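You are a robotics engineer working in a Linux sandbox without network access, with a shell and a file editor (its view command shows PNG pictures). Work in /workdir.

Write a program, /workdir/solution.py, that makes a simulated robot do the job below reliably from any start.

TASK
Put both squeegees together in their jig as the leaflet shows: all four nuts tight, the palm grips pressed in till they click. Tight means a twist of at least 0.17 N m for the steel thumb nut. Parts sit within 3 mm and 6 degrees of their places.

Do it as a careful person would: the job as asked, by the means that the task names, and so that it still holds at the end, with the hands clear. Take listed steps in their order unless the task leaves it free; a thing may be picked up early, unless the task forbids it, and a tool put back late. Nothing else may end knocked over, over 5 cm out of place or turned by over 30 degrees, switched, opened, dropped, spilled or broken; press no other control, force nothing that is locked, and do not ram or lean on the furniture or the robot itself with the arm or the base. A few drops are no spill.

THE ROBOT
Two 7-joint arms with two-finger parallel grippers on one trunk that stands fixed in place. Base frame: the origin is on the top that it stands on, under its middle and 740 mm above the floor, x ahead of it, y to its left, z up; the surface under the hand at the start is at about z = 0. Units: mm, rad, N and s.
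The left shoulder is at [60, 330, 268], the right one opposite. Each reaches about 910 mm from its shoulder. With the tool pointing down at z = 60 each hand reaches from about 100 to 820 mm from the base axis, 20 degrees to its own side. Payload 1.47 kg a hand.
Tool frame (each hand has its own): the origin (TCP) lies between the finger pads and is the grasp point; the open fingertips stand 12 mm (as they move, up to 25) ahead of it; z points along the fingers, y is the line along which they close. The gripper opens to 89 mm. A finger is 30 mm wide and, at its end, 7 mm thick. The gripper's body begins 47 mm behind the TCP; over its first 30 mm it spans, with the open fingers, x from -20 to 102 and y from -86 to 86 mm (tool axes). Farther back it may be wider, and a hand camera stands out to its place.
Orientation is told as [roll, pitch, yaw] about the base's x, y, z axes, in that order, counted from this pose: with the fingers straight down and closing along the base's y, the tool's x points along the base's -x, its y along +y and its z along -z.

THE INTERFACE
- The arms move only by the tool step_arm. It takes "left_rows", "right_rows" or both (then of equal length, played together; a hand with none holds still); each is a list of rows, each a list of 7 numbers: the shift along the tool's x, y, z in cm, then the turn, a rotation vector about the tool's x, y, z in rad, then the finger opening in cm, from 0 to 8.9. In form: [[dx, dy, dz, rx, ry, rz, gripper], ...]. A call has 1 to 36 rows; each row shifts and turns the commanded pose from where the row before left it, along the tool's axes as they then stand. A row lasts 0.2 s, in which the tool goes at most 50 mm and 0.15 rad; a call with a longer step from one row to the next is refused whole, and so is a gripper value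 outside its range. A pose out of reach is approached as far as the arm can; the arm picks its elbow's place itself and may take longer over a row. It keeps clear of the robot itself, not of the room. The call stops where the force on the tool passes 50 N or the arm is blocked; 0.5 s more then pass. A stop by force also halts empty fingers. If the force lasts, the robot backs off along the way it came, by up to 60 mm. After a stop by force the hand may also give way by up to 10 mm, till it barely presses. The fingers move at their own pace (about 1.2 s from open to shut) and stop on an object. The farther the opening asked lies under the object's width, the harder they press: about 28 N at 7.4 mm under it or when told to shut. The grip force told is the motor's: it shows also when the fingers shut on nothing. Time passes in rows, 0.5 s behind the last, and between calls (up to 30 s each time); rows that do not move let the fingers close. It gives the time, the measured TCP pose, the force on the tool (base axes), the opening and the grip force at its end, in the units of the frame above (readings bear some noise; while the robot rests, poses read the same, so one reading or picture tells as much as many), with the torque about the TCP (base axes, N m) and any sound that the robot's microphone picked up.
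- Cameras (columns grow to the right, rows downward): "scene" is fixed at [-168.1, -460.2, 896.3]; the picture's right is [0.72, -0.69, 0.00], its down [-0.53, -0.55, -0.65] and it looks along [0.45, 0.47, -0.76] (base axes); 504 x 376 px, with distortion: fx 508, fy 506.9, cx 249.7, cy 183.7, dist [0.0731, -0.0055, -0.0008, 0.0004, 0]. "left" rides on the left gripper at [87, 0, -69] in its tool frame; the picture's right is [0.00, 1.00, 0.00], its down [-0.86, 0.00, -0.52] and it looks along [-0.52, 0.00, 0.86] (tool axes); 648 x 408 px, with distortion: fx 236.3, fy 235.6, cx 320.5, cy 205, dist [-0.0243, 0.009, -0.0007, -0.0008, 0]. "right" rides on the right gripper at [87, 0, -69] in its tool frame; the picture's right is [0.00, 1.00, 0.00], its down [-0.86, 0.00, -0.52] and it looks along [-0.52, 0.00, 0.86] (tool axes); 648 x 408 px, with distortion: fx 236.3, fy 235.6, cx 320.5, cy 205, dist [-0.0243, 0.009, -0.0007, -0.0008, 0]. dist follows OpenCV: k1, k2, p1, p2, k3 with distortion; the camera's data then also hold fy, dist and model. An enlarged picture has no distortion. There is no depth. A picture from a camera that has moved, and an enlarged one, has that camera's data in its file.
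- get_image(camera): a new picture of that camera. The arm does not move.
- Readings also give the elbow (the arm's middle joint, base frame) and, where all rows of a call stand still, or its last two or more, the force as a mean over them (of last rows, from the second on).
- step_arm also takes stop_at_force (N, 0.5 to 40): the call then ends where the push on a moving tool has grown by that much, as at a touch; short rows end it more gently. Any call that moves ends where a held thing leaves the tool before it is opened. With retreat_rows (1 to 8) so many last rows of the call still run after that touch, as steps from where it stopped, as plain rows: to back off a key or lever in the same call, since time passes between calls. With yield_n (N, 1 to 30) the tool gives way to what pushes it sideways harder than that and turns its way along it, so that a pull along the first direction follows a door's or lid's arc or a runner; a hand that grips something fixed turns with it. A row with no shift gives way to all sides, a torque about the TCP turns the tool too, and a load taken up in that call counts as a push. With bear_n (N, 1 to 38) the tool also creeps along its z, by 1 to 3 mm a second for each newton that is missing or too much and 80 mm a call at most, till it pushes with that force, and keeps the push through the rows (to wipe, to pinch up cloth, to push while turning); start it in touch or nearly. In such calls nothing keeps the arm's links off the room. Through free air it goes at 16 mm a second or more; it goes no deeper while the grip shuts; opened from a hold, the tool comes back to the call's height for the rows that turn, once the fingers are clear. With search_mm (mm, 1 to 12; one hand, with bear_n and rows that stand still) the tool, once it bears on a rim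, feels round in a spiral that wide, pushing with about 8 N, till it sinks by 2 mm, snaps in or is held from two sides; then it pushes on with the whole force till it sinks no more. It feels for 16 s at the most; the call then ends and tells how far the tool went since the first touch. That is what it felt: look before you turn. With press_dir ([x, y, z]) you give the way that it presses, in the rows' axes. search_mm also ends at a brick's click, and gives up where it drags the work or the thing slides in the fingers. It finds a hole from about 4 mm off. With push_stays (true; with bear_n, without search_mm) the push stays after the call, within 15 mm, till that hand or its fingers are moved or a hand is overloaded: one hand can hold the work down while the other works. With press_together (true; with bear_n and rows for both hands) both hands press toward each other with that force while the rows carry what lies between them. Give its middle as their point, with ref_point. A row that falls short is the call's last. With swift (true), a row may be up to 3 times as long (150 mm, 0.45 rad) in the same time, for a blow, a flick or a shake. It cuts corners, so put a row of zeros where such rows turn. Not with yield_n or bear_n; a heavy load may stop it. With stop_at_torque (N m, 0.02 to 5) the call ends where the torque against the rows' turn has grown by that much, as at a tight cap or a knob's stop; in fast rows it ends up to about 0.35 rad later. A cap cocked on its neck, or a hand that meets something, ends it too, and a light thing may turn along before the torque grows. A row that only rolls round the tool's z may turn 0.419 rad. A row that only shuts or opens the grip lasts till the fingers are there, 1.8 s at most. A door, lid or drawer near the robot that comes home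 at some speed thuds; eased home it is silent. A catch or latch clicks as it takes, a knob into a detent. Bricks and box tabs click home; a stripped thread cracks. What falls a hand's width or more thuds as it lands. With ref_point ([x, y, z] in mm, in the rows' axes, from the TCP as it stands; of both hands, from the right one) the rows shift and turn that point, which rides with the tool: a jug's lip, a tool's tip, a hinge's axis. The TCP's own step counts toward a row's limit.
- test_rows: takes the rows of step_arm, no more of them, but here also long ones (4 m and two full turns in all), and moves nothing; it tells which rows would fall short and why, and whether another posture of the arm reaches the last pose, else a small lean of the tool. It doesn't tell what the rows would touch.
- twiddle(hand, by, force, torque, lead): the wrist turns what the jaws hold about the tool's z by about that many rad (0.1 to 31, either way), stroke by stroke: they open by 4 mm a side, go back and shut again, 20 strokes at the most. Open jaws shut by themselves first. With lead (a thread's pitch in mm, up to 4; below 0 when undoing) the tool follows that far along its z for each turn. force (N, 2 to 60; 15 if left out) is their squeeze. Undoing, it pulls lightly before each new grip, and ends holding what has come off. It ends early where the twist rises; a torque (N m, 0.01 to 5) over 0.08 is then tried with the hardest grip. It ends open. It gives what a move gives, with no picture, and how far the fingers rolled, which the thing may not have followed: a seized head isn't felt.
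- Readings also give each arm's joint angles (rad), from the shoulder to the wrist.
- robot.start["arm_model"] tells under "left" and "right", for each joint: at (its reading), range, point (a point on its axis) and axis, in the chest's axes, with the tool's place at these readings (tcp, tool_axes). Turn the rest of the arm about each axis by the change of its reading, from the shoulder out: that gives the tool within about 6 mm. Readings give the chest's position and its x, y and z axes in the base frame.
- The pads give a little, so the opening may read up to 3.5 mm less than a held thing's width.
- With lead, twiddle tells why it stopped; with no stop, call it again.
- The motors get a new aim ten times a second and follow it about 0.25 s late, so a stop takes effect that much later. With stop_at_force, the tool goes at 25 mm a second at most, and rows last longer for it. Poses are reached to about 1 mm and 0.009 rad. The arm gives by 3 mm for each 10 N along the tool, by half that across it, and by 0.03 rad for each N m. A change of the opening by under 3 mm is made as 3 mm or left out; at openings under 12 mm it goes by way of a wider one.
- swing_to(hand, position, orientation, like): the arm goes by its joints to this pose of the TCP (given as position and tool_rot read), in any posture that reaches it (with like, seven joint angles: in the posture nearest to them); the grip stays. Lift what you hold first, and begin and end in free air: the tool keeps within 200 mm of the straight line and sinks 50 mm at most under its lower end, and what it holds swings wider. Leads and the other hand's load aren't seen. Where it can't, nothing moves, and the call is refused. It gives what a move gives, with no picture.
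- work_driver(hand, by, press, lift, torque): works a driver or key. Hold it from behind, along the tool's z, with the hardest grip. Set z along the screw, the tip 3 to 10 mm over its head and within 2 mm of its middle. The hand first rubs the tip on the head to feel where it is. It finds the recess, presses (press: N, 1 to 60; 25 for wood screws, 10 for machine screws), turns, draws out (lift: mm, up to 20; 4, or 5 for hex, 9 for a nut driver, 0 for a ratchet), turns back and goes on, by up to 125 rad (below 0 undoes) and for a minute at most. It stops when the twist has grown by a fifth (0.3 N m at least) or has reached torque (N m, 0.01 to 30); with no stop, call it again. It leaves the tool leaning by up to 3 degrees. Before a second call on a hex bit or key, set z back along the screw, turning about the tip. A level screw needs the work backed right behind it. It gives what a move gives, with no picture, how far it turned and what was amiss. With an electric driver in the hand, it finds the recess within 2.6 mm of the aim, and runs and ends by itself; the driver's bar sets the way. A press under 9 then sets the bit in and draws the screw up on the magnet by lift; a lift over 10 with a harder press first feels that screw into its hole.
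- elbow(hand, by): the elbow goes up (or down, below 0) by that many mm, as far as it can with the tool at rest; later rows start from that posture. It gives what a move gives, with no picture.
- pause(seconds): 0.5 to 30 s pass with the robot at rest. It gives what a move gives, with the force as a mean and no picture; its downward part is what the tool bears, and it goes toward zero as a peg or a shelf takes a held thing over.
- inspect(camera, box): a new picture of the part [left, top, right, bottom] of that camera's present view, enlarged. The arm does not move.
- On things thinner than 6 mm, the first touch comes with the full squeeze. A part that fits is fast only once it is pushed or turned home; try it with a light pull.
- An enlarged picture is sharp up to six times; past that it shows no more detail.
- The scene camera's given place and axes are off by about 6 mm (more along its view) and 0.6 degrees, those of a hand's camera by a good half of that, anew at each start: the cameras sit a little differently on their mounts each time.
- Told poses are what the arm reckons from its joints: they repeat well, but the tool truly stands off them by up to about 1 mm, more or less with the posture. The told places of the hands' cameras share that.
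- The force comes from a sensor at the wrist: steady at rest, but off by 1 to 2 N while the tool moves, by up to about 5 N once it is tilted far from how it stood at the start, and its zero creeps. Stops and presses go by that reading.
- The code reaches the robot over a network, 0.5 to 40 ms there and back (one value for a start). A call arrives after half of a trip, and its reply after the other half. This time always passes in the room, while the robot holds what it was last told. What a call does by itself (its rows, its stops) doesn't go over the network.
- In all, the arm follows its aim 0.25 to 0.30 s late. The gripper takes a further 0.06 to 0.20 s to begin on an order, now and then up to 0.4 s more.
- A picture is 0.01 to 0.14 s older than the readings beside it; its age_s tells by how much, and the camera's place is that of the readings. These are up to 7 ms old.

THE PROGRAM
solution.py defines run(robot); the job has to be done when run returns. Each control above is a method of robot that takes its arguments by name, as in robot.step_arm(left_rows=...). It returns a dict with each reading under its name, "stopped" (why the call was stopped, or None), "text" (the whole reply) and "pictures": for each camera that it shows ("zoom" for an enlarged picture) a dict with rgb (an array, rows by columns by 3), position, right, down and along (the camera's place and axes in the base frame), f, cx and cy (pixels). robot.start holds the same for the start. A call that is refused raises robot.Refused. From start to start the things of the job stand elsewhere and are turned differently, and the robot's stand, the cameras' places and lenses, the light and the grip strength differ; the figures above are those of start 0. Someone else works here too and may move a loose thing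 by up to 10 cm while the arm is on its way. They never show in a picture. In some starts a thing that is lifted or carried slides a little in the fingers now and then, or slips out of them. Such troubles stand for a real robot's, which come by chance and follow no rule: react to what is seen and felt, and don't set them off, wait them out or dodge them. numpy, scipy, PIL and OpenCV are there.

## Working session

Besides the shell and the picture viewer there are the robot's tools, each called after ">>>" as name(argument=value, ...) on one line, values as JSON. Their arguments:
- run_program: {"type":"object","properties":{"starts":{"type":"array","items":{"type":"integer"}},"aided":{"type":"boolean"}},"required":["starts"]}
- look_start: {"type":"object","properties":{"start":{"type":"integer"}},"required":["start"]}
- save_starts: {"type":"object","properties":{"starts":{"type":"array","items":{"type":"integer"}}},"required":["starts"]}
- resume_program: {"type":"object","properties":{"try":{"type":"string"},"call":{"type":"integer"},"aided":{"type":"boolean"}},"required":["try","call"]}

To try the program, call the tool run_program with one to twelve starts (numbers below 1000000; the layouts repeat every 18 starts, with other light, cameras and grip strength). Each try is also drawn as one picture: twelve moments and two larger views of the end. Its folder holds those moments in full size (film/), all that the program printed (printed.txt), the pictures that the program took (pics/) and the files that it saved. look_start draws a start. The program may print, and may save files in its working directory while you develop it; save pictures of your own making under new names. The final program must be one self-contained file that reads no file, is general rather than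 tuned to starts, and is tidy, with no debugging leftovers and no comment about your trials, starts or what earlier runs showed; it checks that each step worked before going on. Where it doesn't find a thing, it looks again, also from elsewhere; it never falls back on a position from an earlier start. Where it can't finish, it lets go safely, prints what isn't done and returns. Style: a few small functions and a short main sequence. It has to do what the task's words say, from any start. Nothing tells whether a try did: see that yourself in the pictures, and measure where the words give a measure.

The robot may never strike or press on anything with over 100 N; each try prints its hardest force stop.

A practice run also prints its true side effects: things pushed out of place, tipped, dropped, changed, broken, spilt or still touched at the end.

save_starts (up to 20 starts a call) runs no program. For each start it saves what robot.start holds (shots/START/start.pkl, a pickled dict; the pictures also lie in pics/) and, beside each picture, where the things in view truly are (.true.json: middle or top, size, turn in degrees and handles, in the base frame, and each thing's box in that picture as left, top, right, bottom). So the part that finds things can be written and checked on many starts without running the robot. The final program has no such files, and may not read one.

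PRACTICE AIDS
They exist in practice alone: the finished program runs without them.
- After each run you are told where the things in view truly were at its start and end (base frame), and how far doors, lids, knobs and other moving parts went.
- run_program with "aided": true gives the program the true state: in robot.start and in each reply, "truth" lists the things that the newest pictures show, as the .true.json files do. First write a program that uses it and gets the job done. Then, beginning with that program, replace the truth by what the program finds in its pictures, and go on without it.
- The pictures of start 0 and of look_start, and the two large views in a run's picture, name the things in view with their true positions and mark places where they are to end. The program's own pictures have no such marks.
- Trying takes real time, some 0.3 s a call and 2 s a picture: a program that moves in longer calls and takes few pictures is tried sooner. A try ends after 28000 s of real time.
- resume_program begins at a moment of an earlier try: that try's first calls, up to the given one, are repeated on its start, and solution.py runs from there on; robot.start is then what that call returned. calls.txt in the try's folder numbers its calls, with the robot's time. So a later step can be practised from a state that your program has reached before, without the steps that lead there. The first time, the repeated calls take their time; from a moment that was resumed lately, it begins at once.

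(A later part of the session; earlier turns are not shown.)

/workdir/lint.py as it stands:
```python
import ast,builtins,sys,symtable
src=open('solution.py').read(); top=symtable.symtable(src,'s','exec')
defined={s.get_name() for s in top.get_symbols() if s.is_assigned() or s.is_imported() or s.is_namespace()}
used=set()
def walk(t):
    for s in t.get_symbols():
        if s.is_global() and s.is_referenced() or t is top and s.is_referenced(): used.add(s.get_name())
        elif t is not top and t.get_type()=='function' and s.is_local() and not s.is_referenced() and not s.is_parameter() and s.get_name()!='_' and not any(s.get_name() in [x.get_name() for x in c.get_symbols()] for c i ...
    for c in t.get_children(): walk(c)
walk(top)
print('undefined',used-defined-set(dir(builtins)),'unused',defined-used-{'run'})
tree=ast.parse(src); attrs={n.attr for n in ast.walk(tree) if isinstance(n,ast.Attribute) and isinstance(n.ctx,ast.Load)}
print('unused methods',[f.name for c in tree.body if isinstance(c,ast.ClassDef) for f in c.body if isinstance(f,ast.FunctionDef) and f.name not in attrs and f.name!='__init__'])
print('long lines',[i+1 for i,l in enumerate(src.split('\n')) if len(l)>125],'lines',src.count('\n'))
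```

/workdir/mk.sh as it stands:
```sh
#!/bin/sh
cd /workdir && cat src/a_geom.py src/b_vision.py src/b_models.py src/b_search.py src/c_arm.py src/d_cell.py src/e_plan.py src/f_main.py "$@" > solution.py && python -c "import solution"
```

```bash
cd /workdir && cat t_log.py t_drop.py hv.py mm.py
```

```text
import pickle, time, traceback
np.set_printoptions(precision=1,suppress=True,linewidth=200)
LOG=[None]; SPY=[None]; CELL_=[None]; SEATS=[]; RESUME=None; SAVE_ALL=False
def log(*a):
    if LOG[0] is None: LOG[0]=open('log.txt','w')
    print(f'[{SPY[0].n} {SPY[0].t:.0f}s]',*a,file=LOG[0],flush=True)
def show(T):
    l,y=lean_and_yaw(T[:3,:3]); return f"{T[:3,3]} y{np.degrees(y):.1f}"+(f" lean{np.degrees(l[:2])}" if np.abs(l).max()>0.003 else '')+(' INV' if T[2,2]<-0.9 else '')
def showtool(T): return show(T@pose(axes=FINGERS_DOWN))
def delta(T): return f"{T[:3,3]}r{np.degrees(turn_of(T))}"
def overlay(view,items):
    im=view.rgb[:,:,::-1].copy()
    for shape,frame in items:
        p,t,w=shape.seen_from(carry(inv(frame),view.camera[:3,3])); p=carry(frame,p)
        ok=np.ones(len(p),bool) if any(s is shape for s,_ in view.screens) else view.shows(p)
        for u,v in view.project(p[ok]): cv2.circle(im,(int(u*16),int(v*16)),12,(0,0,255),-1,cv2.LINE_AA,4)
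    return im
def save(views,items,name):
    if views: cv2.imwrite(f'o{SPY[0].n:04d}_{name.replace(" ","_")}.jpg',np.hstack([overlay(v,items)[:400,:640] for v in views[:2]]))
class Spy:
    def __init__(s,robot): s.r=robot; s.start=robot.start; s.Refused=robot.Refused; s.truth=[]; s.n=0; s.t=0; s.counts=defaultdict(int); s.real=defaultdict(float)
    def __getattr__(s,name):
        def call(**k):
            s.n+=1; s.counts[name]+=1; t0=time.time(); r=getattr(s.r,name)(**k); s.real[name]+=time.time()-t0; s.t=r.get('t',s.t); s.last=r
            if r.get('pictures'): s.truth=r.get('truth',[])
            extra=' / '.join(l[:170] for l in r['text'].split('\n') if not l.startswith(('left_','right_','chest','t:','truth')) and 'joints allow' not in l)
            if name=='elbow': log('     ~ elbow',k,r[k['hand']+'_joint angles'][:4],r[k['hand']+'_elbow'])
            elif name=='twiddle' or 'bear_n' in k or (r.get('stopped') and 'stop_at_force' not in k) or 'heard' in r['text'] or 'short' in r['text'] and name=='step_arm':
                log('     ~',name,{a:b for a,b in k.items() if 'rows' not in a and a not in('press_dir','hand','lead','torque')},'|',extra.replace('; the commanded pose is now the measured one','').replace('tool went since the first touch','went').replace('it sank and bears again, or is held from two sides','SANK').replace('the twist at the wrist rose to the torque asked for','TORQUE'))
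            return r
        return call
def truth(thing):
    w=thing.kind.name.split(); T=[t for t in SPY[0].truth if all(x in t['name'] for x in w)]
    if not T: return ''
    t=min(T,key=lambda t:np.linalg.norm(thing.middle()-t['centre']))
    return f"| true d{thing.middle()-t['centre']} y{t['yaw']} tilt{t['tilt']}"
def patch(owner,name):
    def deco(f):
        old=getattr(owner,name) if owner else globals()[name]; new=lambda *a,**k:f(old,*a,**k)
        setattr(owner,name,new) if owner else globals().__setitem__(name,new)
    return deco
LOOKS=[[]]; VIEWS={}
@patch(Arm,'view')
def _(old,arm,*a):
    v=old(arm,*a); LOOKS[0]=LOOKS[0][-1:]+[v]
    VIEWS[SPY[0].n]=dict(side=arm.side,tool=arm.tool,mount=arm.mount,width=arm.width,load=arm.load and (ALL.index(arm.load.kind),arm.load.frame)); pickle.dump(VIEWS,open('views.pkl','wb')); return v
@patch(None,'calibrate')
def _(old,shape,frame,views,doubt):
    e,f,s=old(shape,frame,views,doubt); log('calib',len(views),delta(e),show(f),round(s,2)); return e,f,s
@patch(Cell,'survey')
def _(old,cell):
    old(cell); log('survey',[show(l.frame) for l in cell.leaflet],'; '.join(f"{k.name[:8]} "+' '.join(f"{g.score:.2f}" for g in cell.likeliest(k)[:5 if k is NUT else 3 if k is PALM_GRIP else 2]) for k in KINDS))
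@patch(Cell,'examine')
def _(old,cell,guess,others,fallen):
    t=old(cell,guess,others,fallen)
    log('examine',guess.kind.name,guess.middle().round(),round(guess.score,2),cell.busy.side,'->',t and f"{show(t.frame)} sc {t.score:.2f} {truth(t)}")
    if t is None or SAVE_ALL or guess.score>1.5: save(LOOKS[0],[(t or guess).solid()],'examine')
    return t
@patch(None,'plan')
def _(old,cell,thing,seats):
    n=SPY[0].n; m=old(cell,thing,seats)
    if m is None: log(' plan None calls',SPY[0].n-n); return m
    log(' plan',m.arm.side,f'open {m.opening:.0f}'+' ROUGH'*m.hold.rough,f'cost {m.hold.cost:.1f}+{m.pick.cost:.1f}+{m.puts[0].cost:.1f}','from',showtool(m.pick.tool),'to',showtool(m.puts[0].tool),'seat' if m.puts[0].seat else 'ASIDE','calls',SPY[0].n-n); return m
@patch(None,'approach')
def _(old,cell,thing,move):
    try: g=old(cell,thing,move)
    except Trouble: save(LOOKS[0][-1:],[thing.solid()],'pick'); log('  last look',round(LASTFIT[0],2)); raise
    log('  last look',delta(inv(move.pick.frame)@thing.frame),'sc',round(LASTFIT[0],2)); return g
@patch(None,'pick')
def _(old,cell,arm,thing,hold,grasp):
    old(cell,arm,thing,hold,grasp); log('  picked: w',arm.width,'hold off',delta(arm.load.frame@inv(thing.frame)@grasp))
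@patch(Arm,'watch_load')
def _(old,arm,view):
    f=arm.load.frame; old(arm,view); d=pose_change(f,arm.load.frame); odd=np.abs(d[:3]).max()>1.5 or np.abs(d[3:]).max()>0.015 or arm.load.score<0.55
    if odd or np.abs(d[:3]).max()>0.45: log('   in hand',d[:3],np.degrees(d[3:]),round(arm.load.score,2),'SLID' if odd else '')
    if odd or SAVE_ALL: save([view],[(arm.load.kind.shape,arm.tool@arm.load.frame)],'held')
@patch(None,'sight_seat')
def _(old,cell,arm,seat,turn):
    f=seat.base.frame; CUR[0]=(seat,turn)
    try: old(cell,arm,seat,turn)
    except Trouble: log('  sight failed',round(LASTFIT[0],2)); save(LOOKS[0],[seat.base.solid()],'sight'); raise
    log('  sight',delta(inv(f)@seat.base.frame),'sc',round(LASTFIT[0],2),'load sc',round(arm.load.score,2))
    if SAVE_ALL: save(LOOKS[0],[seat.base.solid()],'sight')
LASTFIT=[0,None]; CUR=[None]
@patch(None,'fit')
def _(old,*a,**k):
    r=old(*a,**k); LASTFIT[:]=r[::-1]; return r
def rel(arm):
    if arm.load and CUR[0] and CUR[0][0].kind is arm.load.kind: return 'part vs seat '+delta(inv(CUR[0][0].frame()@CUR[0][1])@arm.tool@arm.load.frame)
    return f'z {arm.tool[2,3]:.1f}'
@patch(Arm,'lower_to')
def _(old,arm,height,*a,**k):
    t=old(arm,height,*a,**k)
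    if t or arm.load: log('   lowered',t,f'over goal {arm.tool[2,3]-height:.1f}',rel(arm))
    return t
@patch(Arm,'press')
def _(old,arm,*a,**k):
    z=arm.tool[:3,3]; t=old(arm,*a,**k); log('   pressed',f'by {arm.tool[:3,3]-z}',rel(arm)); return t
@patch(Arm,'sweep')
def _(old,arm,shift,bearing):
    z=arm.tool[:3,3]; old(arm,shift,bearing); log('   swept',showtool(arm.tool),'top' if bearing else 'behind',shift,'went',arm.tool[:3,3]-z)
@patch(Arm,'twist')
def _(old,arm,*a,**k):
    p=arm.tool[:3,3]; t=old(arm,*a,**k); log('   twisted',arm.tool[:3,3]-p,arm.tool[:3,3]); return t
@patch(None,'push')
def _(old,cell,arm,seat,point,force):
    ok=old(cell,arm,seat,point,force); log('   push',round(ok,1),'clicks',[a.clicked for a in cell.arms]); return ok
@patch(None,'seen_in_place')
def _(old,cell,seat):
    ok=old(cell,seat); p=Thing(seat.kind,LASTFIT[1],LASTFIT[0]); log('  check',ok,delta(inv(seat.frame())@p.frame),f'sc {p.score:.2f}',truth(p))
    if not ok or SAVE_ALL: save(LOOKS[0],[p.solid()],'check')
    return ok
def print(*a,**k):
    import builtins
    if 'file' in k: return builtins.print(*a,**k)
    t=str(a[0])
    if t.startswith('Trouble: '): log('TROUBLE',t[9:],'at',showtool(CELL_[0].busy.tool) if CELL_[0].busy else '')
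    else: log('PRINT',t)
    if VERBOSE[0] or t.startswith(('Stopped','Both')): builtins.print(t[:110])
VERBOSE=[False]
ALL=KINDS+[LEAFLET]
pack=lambda things:[(ALL.index(t.kind),t.frame,t.score) for t in things]
unpack=lambda rows:[Thing(ALL[k],f,s) for k,f,s in rows]
@patch(Cell,'find')
def _(old,cell,kind,places=()):
    if RESUME and kind is JIG and cell.assembly: return cell.assembly.pop(0)
    pickle.dump(dict(guesses=pack(cell.guesses),leaflet=pack(cell.leaflet),assembly=pack(cell.assembly),surveys=cell.surveys,busy=cell.arms.index(cell.busy),clearings=cell.clearings,
        arms=[{k:getattr(a,k) for k in('aim','opening','mount')} for a in cell.arms],done=[s.done and cell.assembly.index(s.part) for s in SEATS]),open(f'state{SPY[0].n:04d}.pkl','wb'))
    log('FIND',kind.name); return old(cell,kind,places)
@patch(Seat,'__init__')
def _(old,seat,*a,**k):
    old(seat,*a,**k); SEATS.append(seat)
    if RESUME and len(SEATS)<=len(STATE['done']) and STATE['done'][len(SEATS)-1]: seat.part=STATE['things'][STATE['done'][len(SEATS)-1]]; seat.done=True
    if RESUME and len(SEATS)==1: CELL_[0].assembly=list(STATE['things'])
@patch(None,'fill')
def _(old,cell,*seats):
    if not all(s.done for s in seats): old(cell,*seats)
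@patch(Cell,'get_ready')
def _(old,cell):
    CELL_[0]=cell
    if not RESUME: return old(cell)
    STATE['things']=unpack(STATE['assembly']); cell.assembly=list(STATE['things']); cell.guesses=unpack([(k,f,HANDLED if s==0.99 else s) for k,f,s in STATE['guesses']]); cell.leaflet=unpack(STATE['leaflet']); cell.surveys=STATE['surveys']; cell.busy=cell.arms[STATE['busy']]; c=STATE['clearings']; cell.clearings=c if np.shape(c[0])==(4,4) else [flat((a+b)/2,np.arctan2(*(b-a)[1::-1])) for a,b in zip(c[::2],c[1::2])]
    for a,d in zip(cell.arms,STATE['arms']): a.__dict__.update(d)
STATE={}
@patch(None,'run')
def _(old,robot):
    t0=time.time(); spy=SPY[0]=Spy(robot)
    if RESUME:
        folder=f'/workdir/runs/{RESUME[0]}'; STATE.update(pickle.load(open(f'{folder}/state{RESUME[1]:04d}.pkl','rb'))); spy.n=RESUME[1]
        spy.start={**pickle.load(open(f'{folder}/first.pkl','rb')),**{k:v for k,v in robot.start.items() if k not in('pictures','truth')}}
    pickle.dump(dict(spy.start),open('first.pkl','wb'))
    try: old(spy)
    finally: log('END',dict(spy.counts),{k:round(v) for k,v in spy.real.items()},f'real {time.time()-t0:.0f}s cpu {time.process_time():.0f}')
import os
DROP=dict(p=0.7,kinds=None,left=None,seen=defaultdict(int),skip_tight=True); RNG=np.random.default_rng(sum(map(ord,os.getcwd()))*7919+int(time.time()))
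@patch(None,'pick')
def _(old,cell,arm,thing,hold,grasp):
    k=thing.kind; done=sum(p.kind is k for p in cell.assembly); direct=not hold.rough and np.allclose(hold.rest,np.eye(4)); DROP['seen'][k.name,done]+=direct
    p=DROP['p'].get(k.name.split()[-1],0) if isinstance(DROP['p'],dict) else DROP['p']
    DROP['left']=int(RNG.integers(3,42)) if direct and DROP['seen'][k.name,done]<=DROP.get('n',1) and RNG.random()<p else None
    old(cell,arm,thing,hold,grasp)
@patch(Arm,'send')
def _(old,arm,rows,**o):
    if arm.load and DROP['left'] is not None and arm.opening==0 and not o:
        if DROP['left']<len(rows):
            n=DROP['left']; DROP['left']=None; w=arm.hold.width
            rows=[list(r) for r in (rows+arm.still(2))[:n+3]]
            for r in rows[n:]: r[6]=min(8.9,(w+7)/10)
            arm.read(arm.robot.step_arm(**{f'{arm.side}_rows':rows})); log('DROPPED',arm.load.kind.name,'row',n,'at',showtool(arm.tool))
            return old(arm,arm.still())
        DROP['left']-=len(rows)
    return old(arm,rows,**o)
@patch(None,'tighten')
def _(old,cell,arm,seat): return True if DROP['skip_tight'] else old(cell,arm,seat)
@patch(None,'seen_in_place')
def _(old,cell,seat): return True if seat.kind is NUT and DROP['skip_tight'] else old(cell,seat)
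FAILED=[]; TRIES=12
@patch(None,'fill')
def _(old,cell,*seats):
    seats=[s for s in seats if not any(s.base is b and (k in HOLDERS.values() or s.kind is not PALM_GRIP) for b,k in FAILED)]
    try:
        if seats: old(cell,*seats)
    except Trouble as t:
        log('FAILED',t); print('Stopped: '+str(t))
        for s in seats:
            if s.kind in HOLDERS.values(): s.part=Thing(s.kind,s.frame()); FAILED.append((s.part,s.kind))
            elif not s.kind.small: FAILED.append((s.base,s.kind))
def not_done(cell): return ''
@patch(None,'recover')
def _(old,cell,thing):
    old(cell,thing)
    if thing.score==LEFT_THERE:
        cell.look(thing,100); w=thing.kind.name.split(); T=[t for t in SPY[0].truth if all(x in t['name'] for x in w)]
        t=min(T,key=lambda t:np.linalg.norm(thing.middle()[:2]-t['centre'][:2]),default=None)
        log('LANDED',thing.kind.name,'left at',thing.middle().round(),'true',t and {k:t[k] for k in('centre','size','yaw','tilt','foot_top_z')})
        if t:
            save(cell.look(Thing(thing.kind,flat([*t['centre'][:2],t['centre'][2]-thing.kind.size[2]/2],np.radians(t['yaw']))),22),[],'landed'); log('LANDEDVIEW',thing.kind.name,t['centre'],t['yaw'],t['tilt'])
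from dev import *
import json,os,re
ALL=KINDS+[LEAFLET]
def zooms(run):
    calls=[int(l.split()[0]) for l in open(f'runs/{run}/calls.txt') if l.split()[-1]=='inspect']
    files=sorted(glob.glob(f'runs/{run}/pics/*zoom.json'),key=lambda f:int(os.path.basename(f).split('_')[0]))
    return dict(zip(calls[::-1],files[::-1]))
def state(run,call):
    fs=sorted(glob.glob(f'runs/{run}/state*.pkl')); f=([f for f in fs if int(f[-8:-4])<=call] or fs)[-1]
    return pickle.load(open(f,'rb'))
_c={}
def info(run):
    if run not in _c: _c[run]=zooms(run),pickle.load(open(f'runs/{run}/views.pkl','rb'))
    return _c[run]
def view_at(run,c):
    Z,V=info(run); p=json.load(open(Z[c])); p['rgb']=cv2.imread(Z[c][:-4]+'png')[:,:,::-1].copy(); a=V[c]
    v=View(p,a['tool']@a['mount'],[(finger_shape(a['width']),a['tool'])]); v.side=a['side']; v.call=c; v.tool=a['tool']
    if a['load']: v.load=Thing(ALL[a['load'][0]],a['tool']@a['load'][1]); v.screens.append(v.load.solid())
    return v
def views_at(run,call,n=2,after=0):
    return [view_at(run,c) for c in sorted(c for c in info(run)[1] if after<c<=call)[-n:]]
def things(rows): return [Thing(ALL[k],f,s) for k,f,s in rows]
def loglines(run,word): return [(int(l[1:].split()[0]),l.rstrip()) for l in open(f'runs/{run}/log.txt') if word in l]
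def survey_views(run,k):
    L=[c for c,_ in loglines(run,'] survey')]; vs=views_at(run,L[k],8)
    return [v for v in vs if v.tool[2,3]>300 and v.rgb.shape[1]>0]
def bgr(v): return v.rgb[:,:,::-1].copy()
import sys,glob,cv2,numpy as np
ims=[]
for a in sys.argv[2:]:
    run,c=a.split(':'); fs=sorted(glob.glob(f'runs/{run}/o*.jpg'),key=lambda f:abs(int(f.split('/o')[-1][:4])-int(c)))
    im=cv2.imread(fs[0]); im=im[:,:im.shape[1]//2]; im=cv2.resize(im,(400,250)); cv2.putText(im,a,(3,14),0,0.5,(0,0,255),1); ims.append(im)
cols=int(sys.argv[1]); ims+=[np.zeros_like(ims[0])]*(-len(ims)%cols)
cv2.imwrite('v/m1.png',np.vstack([np.hstack(ims[k:k+cols]) for k in range(0,len(ims),cols)]))
```

```bash
cd /workdir && cp -r src src_026 && ./mk.sh t_log.py && wc -l solution.py && python lint.py | head -20
```

```text
1830 solution.py
unused local box along
unused local seen_from side
unused local fit loose
unused local misses error
unused local misses place
unused local identify points
unused local novelty tangents
unused local novelty shown
unused local sweep total
unused local climb sizes
unused local likely_turns yaws
unused local likely_turns pitches
unused local roughly coarse
unused local roughly reach
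unused local roughly turns
unused local roughly grain
unused local gap middles
unused local survey x
unused local survey y
unused local look aside
```

>>> run_program(starts=[541,542,544,547,548,549,550,553,554,555,556,557], aided=false)

```text
start 541: the program ran to its end; ended at 3405 s after 2667 calls; force stops 0; side effects: none; picture: runs/026_start541/film.png
truly, at the start (base frame, mm): squeegee jig middle [370.0, 180.0, 12.0], turned -90.0 degrees; long squeegee holder middle [540.0, 504.0, 25.0], turned -143.0 degrees; green squeegee rubber middle [389.0, -115.0, 20.0], turned -90.0 degrees; long clamp strip middle [314.0, 475.0, 19.0], turned -90.0 degrees; short squeegee holder middle [514.0, -215.0, 25.0], turned -2.0 degrees; orange squeegee rubber middle [389.0, 475.0, 20.0], turned -90.0 degrees; short clamp strip middle [314.0, -115.0, 19.0], turned -90.0 degrees; steel thumb nut middle [252.0, 586.0, 17.0], turned -173.0 degrees; steel thumb nut middle [263.0, 441.0, 17.0], turned 53.0 degrees; palm grip middle [183.0, 630.0, 13.0], turned 166.0 degrees; steel thumb nut middle [250.0, -160.0, 17.0], turned -90.0 degrees; steel thumb nut middle [61.0, -202.0, 9.0], turned -43.0 degrees; palm grip middle [261.0, -83.0, 16.0], turned 66.0 degrees; squeegees parts board middle [380.0, 475.0, 8.0], turned -90.0 degrees; leaflet middle [660.0, 181.0, 133.0], turned -91.0 degrees; squeegees parts board middle [380.0, -115.0, 8.0], turned -90.0 degrees
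truly, at the end (base frame, mm): squeegee jig middle [370.0, 180.0, 12.0], turned -90.0 degrees; long squeegee holder middle [439.0, 180.0, 35.0], turned -90.0 degrees; green squeegee rubber middle [407.0, 180.0, 29.0], turned -90.0 degrees; long clamp strip middle [416.0, 181.0, 38.0], turned 90.0 degrees; short squeegee holder middle [317.0, 180.0, 35.0], turned -90.0 degrees; orange squeegee rubber middle [285.0, 180.0, 29.0], turned -90.0 degrees; short clamp strip middle [294.0, 179.0, 38.0], turned -90.0 degrees; steel thumb nut middle [336.0, 443.0, 21.0], turned 157.0 degrees; steel thumb nut middle [416.0, 120.0, 51.0], turned -15.0 degrees; palm grip middle [183.0, 634.0, 13.0], turned 168.0 degrees; steel thumb nut middle [416.0, 240.0, 51.0], turned -27.0 degrees; steel thumb nut middle [294.0, 138.0, 51.0], turned -77.0 degrees; palm grip middle [261.0, -83.0, 16.0], turned 66.0 degrees; squeegees parts board middle [380.0, 475.0, 8.0], turned -90.0 degrees
Stopped, since no thumb nut is to be seen. Not fitted: thumb nut, palm grip, palm grip.

start 542: the program ran to its end; ended at 819 s after 395 calls; force stops 0; side effects: none; picture: runs/026_start542/film.png
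truly, at the start (base frame, mm): squeegee jig middle [370.0, -120.0, 12.0], turned -90.0 degrees; long squeegee holder middle [564.0, 241.0, 24.0], turned 121.0 degrees; green squeegee rubber middle [389.0, -415.0, 20.0], turned -90.0 degrees; long clamp strip middle [314.0, 175.0, 19.0], turned -90.0 degrees; short squeegee holder middle [514.0, -542.0, 25.0], turned 68.0 degrees; orange squeegee rubber middle [389.0, 175.0, 20.0], turned -90.0 degrees; short clamp strip middle [314.0, -415.0, 19.0], turned -90.0 degrees; steel thumb nut middle [197.0, 299.0, 11.0], turned 87.0 degrees; palm grip middle [242.0, 57.0, 16.0], turned 8.0 degrees; steel thumb nut middle [255.0, -426.0, 17.0], turned 169.0 degrees; steel thumb nut middle [266.0, -578.0, 11.0], turned 0.0 degrees; palm grip middle [250.0, -345.0, 16.0], turned -90.0 degrees; leaflet middle [655.0, -120.0, 133.0], turned -90.0 degrees; squeegees parts board middle [380.0, 175.0, 8.0], turned -90.0 degrees
truly, at the end (base frame, mm): squeegee jig middle [374.0, -139.0, 12.0], turned -93.0 degrees; long squeegee holder middle [443.0, -144.0, 35.0], turned -93.0 degrees; green squeegee rubber middle [410.0, -143.0, 30.0], turned 87.0 degrees; long clamp strip middle [314.0, 175.0, 19.0], turned -90.0 degrees; short squeegee holder middle [321.0, -136.0, 35.0], turned -93.0 degrees; orange squeegee rubber middle [389.0, 175.0, 20.0], turned -90.0 degrees; short clamp strip middle [314.0, -415.0, 19.0], turned -90.0 degrees; steel thumb nut middle [197.0, 299.0, 11.0], turned 87.0 degrees; palm grip middle [242.0, 57.0, 16.0], turned 8.0 degrees; steel thumb nut middle [255.0, -426.0, 17.0], turned 169.0 degrees; steel thumb nut middle [266.0, -578.0, 11.0], turned 0.0 degrees; palm grip middle [250.0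, -345.0, 16.0], turned -90.0 degrees; squeegees parts board middle [380.0, -415.0, 8.0], turned -90.0 degrees
Stopped, since the green rubber could not be fitted. Not fitted: orange rubber, green rubber, short clamp stri

start 544: the program ran to its end; ended at 1810 s after 861 calls; force stops 0; side effects: none; picture: runs/026_start544/film.png
truly, at the start (base frame, mm): squeegee jig middle [370.0, -70.0, 12.0], turned -90.0 degrees; long squeegee holder middle [553.0, 283.0, 25.0], turned -33.0 degrees; green squeegee rubber middle [389.0, -365.0, 20.0], turned -90.0 degrees; long clamp strip middle [314.0, 225.0, 19.0], turned -90.0 degrees; short squeegee holder middle [546.0, -444.0, 25.0], turned 5.0 degrees; orange squeegee rubber middle [389.0, 225.0, 20.0], turned -90.0 degrees; short clamp strip middle [314.0, -365.0, 19.0], turned -90.0 degrees; steel thumb nut middle [232.0, 342.0, 17.0], turned 62.0 degrees; steel thumb nut middle [115.0, 212.0, 9.0], turned -97.0 degrees; palm grip middle [204.0, 168.0, 15.0], turned 20.0 degrees; steel thumb nut middle [260.0, -371.0, 17.0], turned -115.0 degrees; steel thumb nut middle [234.0, -484.0, 17.0], turned -166.0 degrees; palm grip middle [250.0, -295.0, 16.0], turned -90.0 degrees; squeegees parts board middle [380.0, -365.0, 8.0], turned -90.0 degrees; squeegees parts board middle [380.0, 225.0, 8.0], turned -90.0 degrees; leaflet middle [661.0, -70.0, 133.0], turned -91.0 degrees
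truly, at the end (base frame, mm): squeegee jig middle [370.0, -70.0, 12.0], turned -90.0 degrees; long squeegee holder middle [440.0, -70.0, 35.0], turned -90.0 degrees; green squeegee rubber middle [407.0, -69.0, 29.0], turned -90.0 degrees; long clamp strip middle [416.0, -70.0, 38.0], turned -90.0 degrees; short squeegee holder middle [318.0, -71.0, 35.0], turned -90.0 degrees; orange squeegee rubber middle [285.0, -70.0, 29.0], turned -91.0 degrees; short clamp strip middle [294.0, -70.0, 38.0], turned 90.0 degrees; steel thumb nut middle [416.0, -130.0, 51.0], turned -5.0 degrees; steel thumb nut middle [295.0, -29.0, 51.0], turned -93.0 degrees; palm grip middle [457.0, -70.0, 48.0], turned 90.0 degrees; steel thumb nut middle [417.0, -10.0, 51.0], turned -113.0 degrees; steel thumb nut middle [294.0, -113.0, 51.0], turned -107.0 degrees; palm grip middle [335.0, -71.0, 48.0], turned -90.0 degrees; squeegees parts board middle [380.0, -365.0, 8.0], turned -90.0 degrees
Both squeegees are put together.

start 547: the program ran to its end; ended at 1598 s after 923 calls; force stops 0; side effects: none; picture: runs/026_start547/film.png
truly, at the start (base frame, mm): squeegee jig middle [320.0, -70.0, 12.0], turned -90.0 degrees; long squeegee holder middle [495.0, 273.0, 25.0], turned -174.0 degrees; green squeegee rubber middle [339.0, -365.0, 20.0], turned -90.0 degrees; long clamp strip middle [264.0, 225.0, 19.0], turned -90.0 degrees; short squeegee holder middle [501.0, -415.0, 25.0], turned 124.0 degrees; orange squeegee rubber middle [339.0, 225.0, 20.0], turned -90.0 degrees; short clamp strip middle [264.0, -365.0, 19.0], turned -90.0 degrees; steel thumb nut middle [176.0, 290.0, 17.0], turned 2.0 degrees; steel thumb nut middle [165.0, 366.0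, 17.0], turned -90.0 degrees; palm grip middle [150.0, 113.0, 14.0], turned 120.0 degrees; steel thumb nut middle [216.0, -388.0, 17.0], turned 49.0 degrees; steel thumb nut middle [35.0, -459.0, 9.0], turned 141.0 degrees; palm grip middle [203.0, -311.0, 16.0], turned 101.0 degrees; squeegees parts board middle [330.0, -365.0, 8.0], turned -90.0 degrees; leaflet middle [605.0, -70.0, 133.0], turned -90.0 degrees; squeegees parts board middle [330.0, 225.0, 8.0], turned -90.0 degrees
truly, at the end (base frame, mm): squeegee jig middle [320.0, -70.0, 12.0], turned -90.0 degrees; long squeegee holder middle [390.0, -70.0, 35.0], turned -90.0 degrees; short squeegee holder middle [267.0, -70.0, 35.0], turned -90.0 degrees; orange squeegee rubber middle [235.0, -70.0, 29.0], turned -90.0 degrees; short clamp strip middle [244.0, -70.0, 38.0], turned 90.0 degrees; steel thumb nut middle [244.0, -28.0, 51.0], turned 85.0 degrees; palm grip middle [150.0, 113.0, 14.0], turned 120.0 degrees; palm grip middle [203.0, -311.0, 16.0], turned 101.0 degrees; squeegees parts board middle [330.0, -365.0, 8.0], turned -90.0 degrees
Stopped, since no palm grip is to be seen. Not fitted: palm grip, palm grip.

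start 548: the program ran to its end; ended at 1960 s after 1114 calls; force stops 0; side effects: none; picture: runs/026_start548/film.png
truly, at the start (base frame, mm): squeegee jig middle [258.0, -74.0, 12.0], turned 84.0 degrees; long squeegee holder middle [437.0, 225.0, 25.0], turned -90.0 degrees; green squeegee rubber middle [339.0, -365.0, 20.0], turned -90.0 degrees; long clamp strip middle [264.0, 225.0, 19.0], turned -90.0 degrees; short squeegee holder middle [438.0, -365.0, 25.0], turned -90.0 degrees; orange squeegee rubber middle [339.0, 225.0, 20.0], turned -90.0 degrees; short clamp strip middle [264.0, -365.0, 19.0], turned -90.0 degrees; steel thumb nut middle [138.0, 204.0, 11.0], turned 79.0 degrees; steel thumb nut middle [76.0, 220.0, 9.0], turned -170.0 degrees; palm grip middle [242.0, 369.0, 16.0], turned -178.0 degrees; steel thumb nut middle [210.0, -374.0, 17.0], turned 51.0 degrees; palm grip middle [200.0, -295.0, 16.0], turned -90.0 degrees; squeegees parts board middle [330.0, -365.0, 8.0], turned -90.0 degrees; leaflet middle [605.0, -70.0, 133.0], turned -90.0 degrees; squeegees parts board middle [330.0, 225.0, 8.0], turned -90.0 degrees
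truly, at the end (base frame, mm): squeegee jig middle [258.0, -74.0, 12.0], turned 84.0 degrees; long squeegee holder middle [189.0, -66.0, 35.0], turned 83.0 degrees; green squeegee rubber middle [221.0, -71.0, 29.0], turned 83.0 degrees; long clamp strip middle [212.0, -69.0, 38.0], turned -97.0 degrees; short squeegee holder middle [310.0, -80.0, 35.0], turned 84.0 degrees; orange squeegee rubber middle [342.0, -84.0, 29.0], turned 83.0 degrees; short clamp strip middle [334.0, -84.0, 38.0], turned 83.0 degrees; steel thumb nut middle [328.0, -125.0, 51.0], turned -31.0 degrees; steel thumb nut middle [219.0, -10.0, 51.0], turned -137.0 degrees; palm grip middle [293.0, -78.0, 48.0], turned 84.0 degrees; steel thumb nut middle [205.0, -129.0, 51.0], turned 55.0 degrees; steel thumb nut middle [338.0, -41.0, 51.0], turned -177.0 degrees; palm grip middle [172.0, -64.0, 48.0], turned -97.0 degrees; squeegees parts board middle [330.0, -365.0, 8.0], turned -90.0 degrees
Both squeegees are put together.

start 549: the program ran to its end; ended at 1731 s after 802 calls; force stops 0; side effects: none; picture: runs/026_start549/film.png
truly, at the start (base frame, mm): squeegee jig middle [320.0, -70.0, 12.0], turned -90.0 degrees; long squeegee holder middle [488.0, 244.0, 25.0], turned -35.0 degrees; green squeegee rubber middle [339.0, -365.0, 20.0], turned -90.0 degrees; long clamp strip middle [264.0, 225.0, 19.0], turned -90.0 degrees; short squeegee holder middle [467.0, -420.0, 25.0], turned 23.0 degrees; orange squeegee rubber middle [339.0, 225.0, 20.0], turned -90.0 degrees; short clamp strip middle [264.0, -365.0, 19.0], turned -90.0 degrees; steel thumb nut middle [112.0, 203.0, 9.0], turned 61.0 degrees; steel thumb nut middle [195.0, 361.0, 17.0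], turned 84.0 degrees; palm grip middle [156.0, 106.0, 16.0], turned -18.0 degrees; steel thumb nut middle [200.0, -410.0, 17.0], turned -90.0 degrees; palm grip middle [215.0, -295.0, 16.0], turned -94.0 degrees; squeegees parts board middle [330.0, 225.0, 8.0], turned -90.0 degrees; leaflet middle [610.0, -72.0, 133.0], turned -89.0 degrees; squeegees parts board middle [330.0, -365.0, 8.0], turned -90.0 degrees
truly, at the end (base frame, mm): squeegee jig middle [320.0, -70.0, 12.0], turned -90.0 degrees; long squeegee holder middle [390.0, -70.0, 35.0], turned -90.0 degrees; green squeegee rubber middle [358.0, -69.0, 29.0], turned -89.0 degrees; long clamp strip middle [367.0, -70.0, 38.0], turned -90.0 degrees; short squeegee holder middle [267.0, -70.0, 35.0], turned -90.0 degrees; orange squeegee rubber middle [235.0, -71.0, 29.0], turned -91.0 degrees; short clamp strip middle [244.0, -70.0, 38.0], turned 90.0 degrees; steel thumb nut middle [244.0, -28.0, 51.0], turned 94.0 degrees; steel thumb nut middle [244.0, -112.0, 51.0], turned 85.0 degrees; palm grip middle [407.0, -70.0, 48.0], turned -90.0 degrees; steel thumb nut middle [367.0, -10.0, 51.0], turned -13.0 degrees; steel thumb nut middle [367.0, -130.0, 51.0], turned -53.0 degrees; palm grip middle [284.0, -70.0, 48.0], turned -90.0 degrees; squeegees parts board middle [330.0, -365.0, 8.0], turned -90.0 degrees
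Both squeegees are put together.

start 550: the program ran to its end; ended at 1540 s after 637 calls; force stops 0; side effects: none; picture: runs/026_start550/film.png
truly, at the start (base frame, mm): squeegee jig middle [370.0, -120.0, 12.0], turned -90.0 degrees; long squeegee holder middle [504.0, 217.0, 25.0], turned 73.0 degrees; green squeegee rubber middle [389.0, -415.0, 20.0], turned -90.0 degrees; long clamp strip middle [314.0, 175.0, 19.0], turned -90.0 degrees; short squeegee holder middle [515.0, -466.0, 25.0], turned 34.0 degrees; orange squeegee rubber middle [389.0, 175.0, 20.0], turned -90.0 degrees; short clamp strip middle [314.0, -415.0, 19.0], turned -90.0 degrees; steel thumb nut middle [213.0, 182.0, 17.0], turned -122.0 degrees; palm grip middle [185.0, 106.0, 12.0], turned -119.0 degrees; steel thumb nut middle [250.0, -460.0, 17.0], turned -90.0 degrees; steel thumb nut middle [162.0, -553.0, 9.0], turned -44.0 degrees; palm grip middle [246.0, -374.0, 16.0], turned -145.0 degrees; leaflet middle [655.0, -120.0, 133.0], turned -90.0 degrees; squeegees parts board middle [380.0, 175.0, 8.0], turned -90.0 degrees; squeegees parts board middle [380.0, -415.0, 8.0], turned -90.0 degrees
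truly, at the end (base frame, mm): squeegee jig middle [370.0, -120.0, 12.0], turned -90.0 degrees; long squeegee holder middle [440.0, -119.0, 35.0], turned -90.0 degrees; green squeegee rubber middle [408.0, -119.0, 29.0], turned -90.0 degrees; long clamp strip middle [417.0, -120.0, 38.0], turned -90.0 degrees; short squeegee holder middle [318.0, -119.0, 35.0], turned -90.0 degrees; orange squeegee rubber middle [286.0, -120.0, 29.0], turned -90.0 degrees; short clamp strip middle [295.0, -119.0, 38.0], turned 90.0 degrees; steel thumb nut middle [294.0, -78.0, 51.0], turned -155.0 degrees; steel thumb nut middle [417.0, -59.0, 51.0], turned 22.0 degrees; palm grip middle [457.0, -119.0, 48.0], turned -90.0 degrees; steel thumb nut middle [294.0, -162.0, 51.0], turned -30.0 degrees; steel thumb nut middle [417.0, -179.0, 51.0], turned 49.0 degrees; palm grip middle [335.0, -119.0, 48.0], turned -90.0 degrees; squeegees parts board middle [380.0, -415.0, 8.0], turned -90.0 degrees
Both squeegees are put together.

start 553: the program ran to its end; ended at 2355 s after 7539 calls; force stops 0; side effects: none; picture: runs/026_start553/film.png
truly, at the start (base frame, mm): squeegee jig middle [370.0, -20.0, 12.0], turned -90.0 degrees; long squeegee holder middle [541.0, 345.0, 25.0], turned 149.0 degrees; green squeegee rubber middle [389.0, -315.0, 20.0], turned -90.0 degrees; long clamp strip middle [314.0, 275.0, 19.0], turned -90.0 degrees; short squeegee holder middle [538.0, -369.0, 25.0], turned 126.0 degrees; orange squeegee rubber middle [389.0, 275.0, 20.0], turned -90.0 degrees; short clamp strip middle [314.0, -315.0, 19.0], turned -90.0 degrees; steel thumb nut middle [271.0, 280.0, 17.0], turned -4.0 degrees; palm grip middle [227.0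, 151.0, 16.0], turned -76.0 degrees; steel thumb nut middle [250.0, -360.0, 17.0], turned -90.0 degrees; steel thumb nut middle [128.0, -401.0, 9.0], turned -91.0 degrees; palm grip middle [250.0, -245.0, 16.0], turned -90.0 degrees; squeegees parts board middle [380.0, -315.0, 8.0], turned -90.0 degrees; leaflet middle [659.0, -29.0, 133.0], turned -90.0 degrees; squeegees parts board middle [380.0, 275.0, 8.0], turned -90.0 degrees
truly, at the end (base frame, mm): squeegee jig middle [370.0, -20.0, 12.0], turned -90.0 degrees; long squeegee holder middle [440.0, -20.0, 35.0], turned -90.0 degrees; green squeegee rubber middle [408.0, -20.0, 29.0], turned -90.0 degrees; long clamp strip middle [416.0, -20.0, 38.0], turned -90.0 degrees; short squeegee holder middle [317.0, -20.0, 35.0], turned -90.0 degrees; orange squeegee rubber middle [286.0, -19.0, 29.0], turned -90.0 degrees; short clamp strip middle [294.0, -20.0, 38.0], turned -90.0 degrees; steel thumb nut middle [137.0, 387.0, 9.0], turned -105.0 degrees; steel thumb nut middle [417.0, -80.0, 51.0], turned -51.0 degrees; palm grip middle [227.0, 151.0, 16.0], turned -76.0 degrees; steel thumb nut middle [294.0, -62.0, 51.0], turned -84.0 degrees; steel thumb nut middle [294.0, 22.0, 51.0], turned 28.0 degrees; palm grip middle [250.0, -245.0, 16.0], turned -90.0 degrees
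Stopped, since the thumb nut could not be fitted. Not fitted: thumb nut, palm grip, palm grip.

start 554: the program ran to its end; ended at 1720 s after 928 calls; force stops 0; side effects: none; picture: runs/026_start554/film.png
truly, at the start (base frame, mm): squeegee jig middle [370.0, -20.0, 12.0], turned -90.0 degrees; long squeegee holder middle [502.0, 332.0, 25.0], turned 95.0 degrees; green squeegee rubber middle [389.0, -315.0, 20.0], turned -90.0 degrees; long clamp strip middle [314.0, 275.0, 19.0], turned -90.0 degrees; short squeegee holder middle [488.0, -315.0, 25.0], turned -90.0 degrees; orange squeegee rubber middle [389.0, 275.0, 20.0], turned -90.0 degrees; short clamp strip middle [314.0, -315.0, 19.0], turned -90.0 degrees; steel thumb nut middle [174.0, 315.0, 9.0], turned 129.0 degrees; steel thumb nut middle [186.0, 253.0, 9.0], turned -80.0 degrees; palm grip middle [130.0, 188.0, 8.0], turned -31.0 degrees; steel thumb nut middle [250.0, -360.0, 17.0], turned -90.0 degrees; steel thumb nut middle [163.0, -373.0, 9.0], turned 169.0 degrees; palm grip middle [250.0, -245.0, 16.0], turned -90.0 degrees; leaflet middle [655.0, -20.0, 133.0], turned -90.0 degrees; squeegees parts board middle [380.0, 275.0, 8.0], turned -90.0 degrees; squeegees parts board middle [380.0, -315.0, 8.0], turned -90.0 degrees
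truly, at the end (base frame, mm): squeegee jig middle [370.0, -20.0, 12.0], turned -90.0 degrees; long squeegee holder middle [440.0, -19.0, 35.0], turned -90.0 degrees; green squeegee rubber middle [408.0, -19.0, 29.0], turned -90.0 degrees; long clamp strip middle [417.0, -20.0, 38.0], turned -90.0 degrees; short squeegee holder middle [318.0, -20.0, 35.0], turned -90.0 degrees; orange squeegee rubber middle [286.0, -20.0, 29.0], turned -90.0 degrees; short clamp strip middle [294.0, -21.0, 38.0], turned -90.0 degrees; steel thumb nut middle [295.0, -62.0, 51.0], turned 39.0 degrees; steel thumb nut middle [417.0, -79.0, 51.0], turned -24.0 degrees; palm grip middle [457.0, -19.0, 48.0], turned -90.0 degrees; steel thumb nut middle [416.0, 41.0, 51.0], turned -86.0 degrees; steel thumb nut middle [294.0, 22.0, 51.0], turned -112.0 degrees; palm grip middle [335.0, -20.0, 48.0], turned -90.0 degrees
Both squeegees are put together.

start 555: the program ran to its end; ended at 1835 s after 1007 calls; force stops 0; side effects: none; picture: runs/026_start555/film.png
truly, at the start (base frame, mm): squeegee jig middle [320.0, -70.0, 12.0], turned -90.0 degrees; long squeegee holder middle [437.0, 225.0, 25.0], turned -90.0 degrees; green squeegee rubber middle [339.0, -365.0, 20.0], turned -90.0 degrees; long clamp strip middle [264.0, 225.0, 19.0], turned -90.0 degrees; short squeegee holder middle [448.0, -409.0, 25.0], turned -109.0 degrees; orange squeegee rubber middle [339.0, 225.0, 20.0], turned -90.0 degrees; short clamp strip middle [264.0, -365.0, 19.0], turned -90.0 degrees; steel thumb nut middle [163.0, 367.0, 17.0], turned 61.0 degrees; steel thumb nut middle [6.0, 224.0, 9.0], turned 9.0 degrees; palm grip middle [156.0, 106.0, 15.0], turned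 -105.0 degrees; palm grip middle [200.0, -295.0, 16.0], turned -90.0 degrees; leaflet middle [608.0, -58.0, 133.0], turned -89.0 degrees; squeegees parts board middle [330.0, -365.0, 8.0], turned -90.0 degrees; squeegees parts board middle [330.0, 225.0, 8.0], turned -90.0 degrees
truly, at the end (base frame, mm): squeegee jig middle [320.0, -70.0, 12.0], turned -90.0 degrees; long squeegee holder middle [390.0, -70.0, 35.0], turned -90.0 degrees; green squeegee rubber middle [358.0, -69.0, 29.0], turned -90.0 degrees; long clamp strip middle [367.0, -70.0, 38.0], turned -90.0 degrees; short squeegee holder middle [268.0, -70.0, 35.0], turned -90.0 degrees; orange squeegee rubber middle [236.0, -70.0, 29.0], turned -90.0 degrees; short clamp strip middle [245.0, -71.0, 38.0], turned 89.0 degrees; steel thumb nut middle [245.0, -28.0, 51.0], turned -31.0 degrees; steel thumb nut middle [367.0, -130.0, 51.0], turned 35.0 degrees; palm grip middle [407.0, -70.0, 48.0], turned -90.0 degrees; steel thumb nut middle [367.0, -10.0, 51.0], turned -29.0 degrees; steel thumb nut middle [245.0, -112.0, 51.0], turned -122.0 degrees; palm grip middle [285.0, -70.0, 48.0], turned -90.0 degrees; squeegees parts board middle [330.0, -365.0, 8.0], turned -90.0 degrees
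Both squeegees are put together.

start 556: the program ran to its end; ended at 1721 s after 905 calls; force stops 0; side effects: none; picture: runs/026_start556/film.png
truly, at the start (base frame, mm): squeegee jig middle [370.0, 280.0, 12.0], turned -90.0 degrees; long squeegee holder middle [494.0, 627.0, 25.0], turned -103.0 degrees; green squeegee rubber middle [389.0, -15.0, 20.0], turned -90.0 degrees; long clamp strip middle [314.0, 575.0, 19.0], turned -90.0 degrees; short squeegee holder middle [488.0, -85.0, 25.0], turned -75.0 degrees; orange squeegee rubber middle [389.0, 575.0, 20.0], turned -90.0 degrees; short clamp strip middle [314.0, -15.0, 19.0], turned -90.0 degrees; steel thumb nut middle [83.0, 520.0, 9.0], turned -147.0 degrees; steel thumb nut middle [70.0, 671.0, 9.0], turned 6.0 degrees; palm grip middle [243.0, 461.0, 16.0], turned 113.0 degrees; steel thumb nut middle [250.0, -60.0, 17.0], turned -90.0 degrees; steel thumb nut middle [116.0, -191.0, 9.0], turned -13.0 degrees; palm grip middle [250.0, 55.0, 16.0], turned -90.0 degrees; squeegees parts board middle [380.0, -15.0, 8.0], turned -90.0 degrees; leaflet middle [655.0, 280.0, 133.0], turned -90.0 degrees; squeegees parts board middle [380.0, 575.0, 8.0], turned -90.0 degrees
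truly, at the end (base frame, mm): squeegee jig middle [370.0, 280.0, 12.0], turned -90.0 degrees; long squeegee holder middle [440.0, 280.0, 35.0], turned -90.0 degrees; green squeegee rubber middle [408.0, 281.0, 29.0], turned -90.0 degrees; long clamp strip middle [417.0, 281.0, 38.0], turned 90.0 degrees; short squeegee holder middle [318.0, 280.0, 35.0], turned -90.0 degrees; orange squeegee rubber middle [285.0, 280.0, 29.0], turned -90.0 degrees; short clamp strip middle [294.0, 279.0, 38.0], turned -90.0 degrees; steel thumb nut middle [417.0, 220.0, 51.0], turned 90.0 degrees; steel thumb nut middle [417.0, 340.0, 51.0], turned -70.0 degrees; palm grip middle [335.0, 280.0, 48.0], turned -90.0 degrees; steel thumb nut middle [295.0, 238.0, 51.0], turned -52.0 degrees; steel thumb nut middle [295.0, 322.0, 51.0], turned -23.0 degrees; palm grip middle [457.0, 280.0, 48.0], turned -90.0 degrees; squeegees parts board middle [380.0, 575.0, 8.0], turned -90.0 degrees
Both squeegees are put together.

start 557: the program ran to its end; ended at 1672 s after 787 calls; force stops 0; side effects: none; picture: runs/026_start557/film.png
truly, at the start (base frame, mm): squeegee jig middle [290.0, -25.0, 12.0], turned 0.0 degrees; long squeegee holder middle [547.0, 307.0, 25.0], turned -125.0 degrees; green squeegee rubber middle [389.0, -315.0, 20.0], turned -90.0 degrees; long clamp strip middle [314.0, 275.0, 19.0], turned -90.0 degrees; short squeegee holder middle [489.0, -416.0, 25.0], turned -77.0 degrees; orange squeegee rubber middle [389.0, 275.0, 20.0], turned -90.0 degrees; short clamp strip middle [314.0, -315.0, 19.0], turned -90.0 degrees; steel thumb nut middle [255.0, 374.0, 17.0], turned 71.0 degrees; steel thumb nut middle [231.0, 270.0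, 17.0], turned 106.0 degrees; palm grip middle [110.0, 171.0, 8.0], turned 34.0 degrees; steel thumb nut middle [250.0, -360.0, 17.0], turned -90.0 degrees; palm grip middle [250.0, -245.0, 16.0], turned -90.0 degrees; squeegees parts board middle [380.0, 275.0, 8.0], turned -90.0 degrees; squeegees parts board middle [380.0, -315.0, 8.0], turned -90.0 degrees; leaflet middle [655.0, -20.0, 133.0], turned -90.0 degrees
truly, at the end (base frame, mm): squeegee jig middle [290.0, -25.0, 12.0], turned 0.0 degrees; long squeegee holder middle [290.0, 44.0, 35.0], turned 0.0 degrees; green squeegee rubber middle [291.0, 12.0, 29.0], turned 0.0 degrees; long clamp strip middle [291.0, 20.0, 38.0], turned 0.0 degrees; short squeegee holder middle [291.0, -77.0, 35.0], turned 0.0 degrees; orange squeegee rubber middle [291.0, -109.0, 29.0], turned 1.0 degrees; short clamp strip middle [291.0, -100.0, 38.0], turned -180.0 degrees; steel thumb nut middle [350.0, 21.0, 51.0], turned -29.0 degrees; steel thumb nut middle [333.0, -100.0, 51.0], turned 63.0 degrees; palm grip middle [291.0, -60.0, 48.0], turned -180.0 degrees; steel thumb nut middle [249.0, -101.0, 51.0], turned -96.0 degrees; steel thumb nut middle [230.0, 20.0, 51.0], turned 64.0 degrees; palm grip middle [290.0, 61.0, 48.0], turned 0.0 degrees
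Both squeegees are put together.
```

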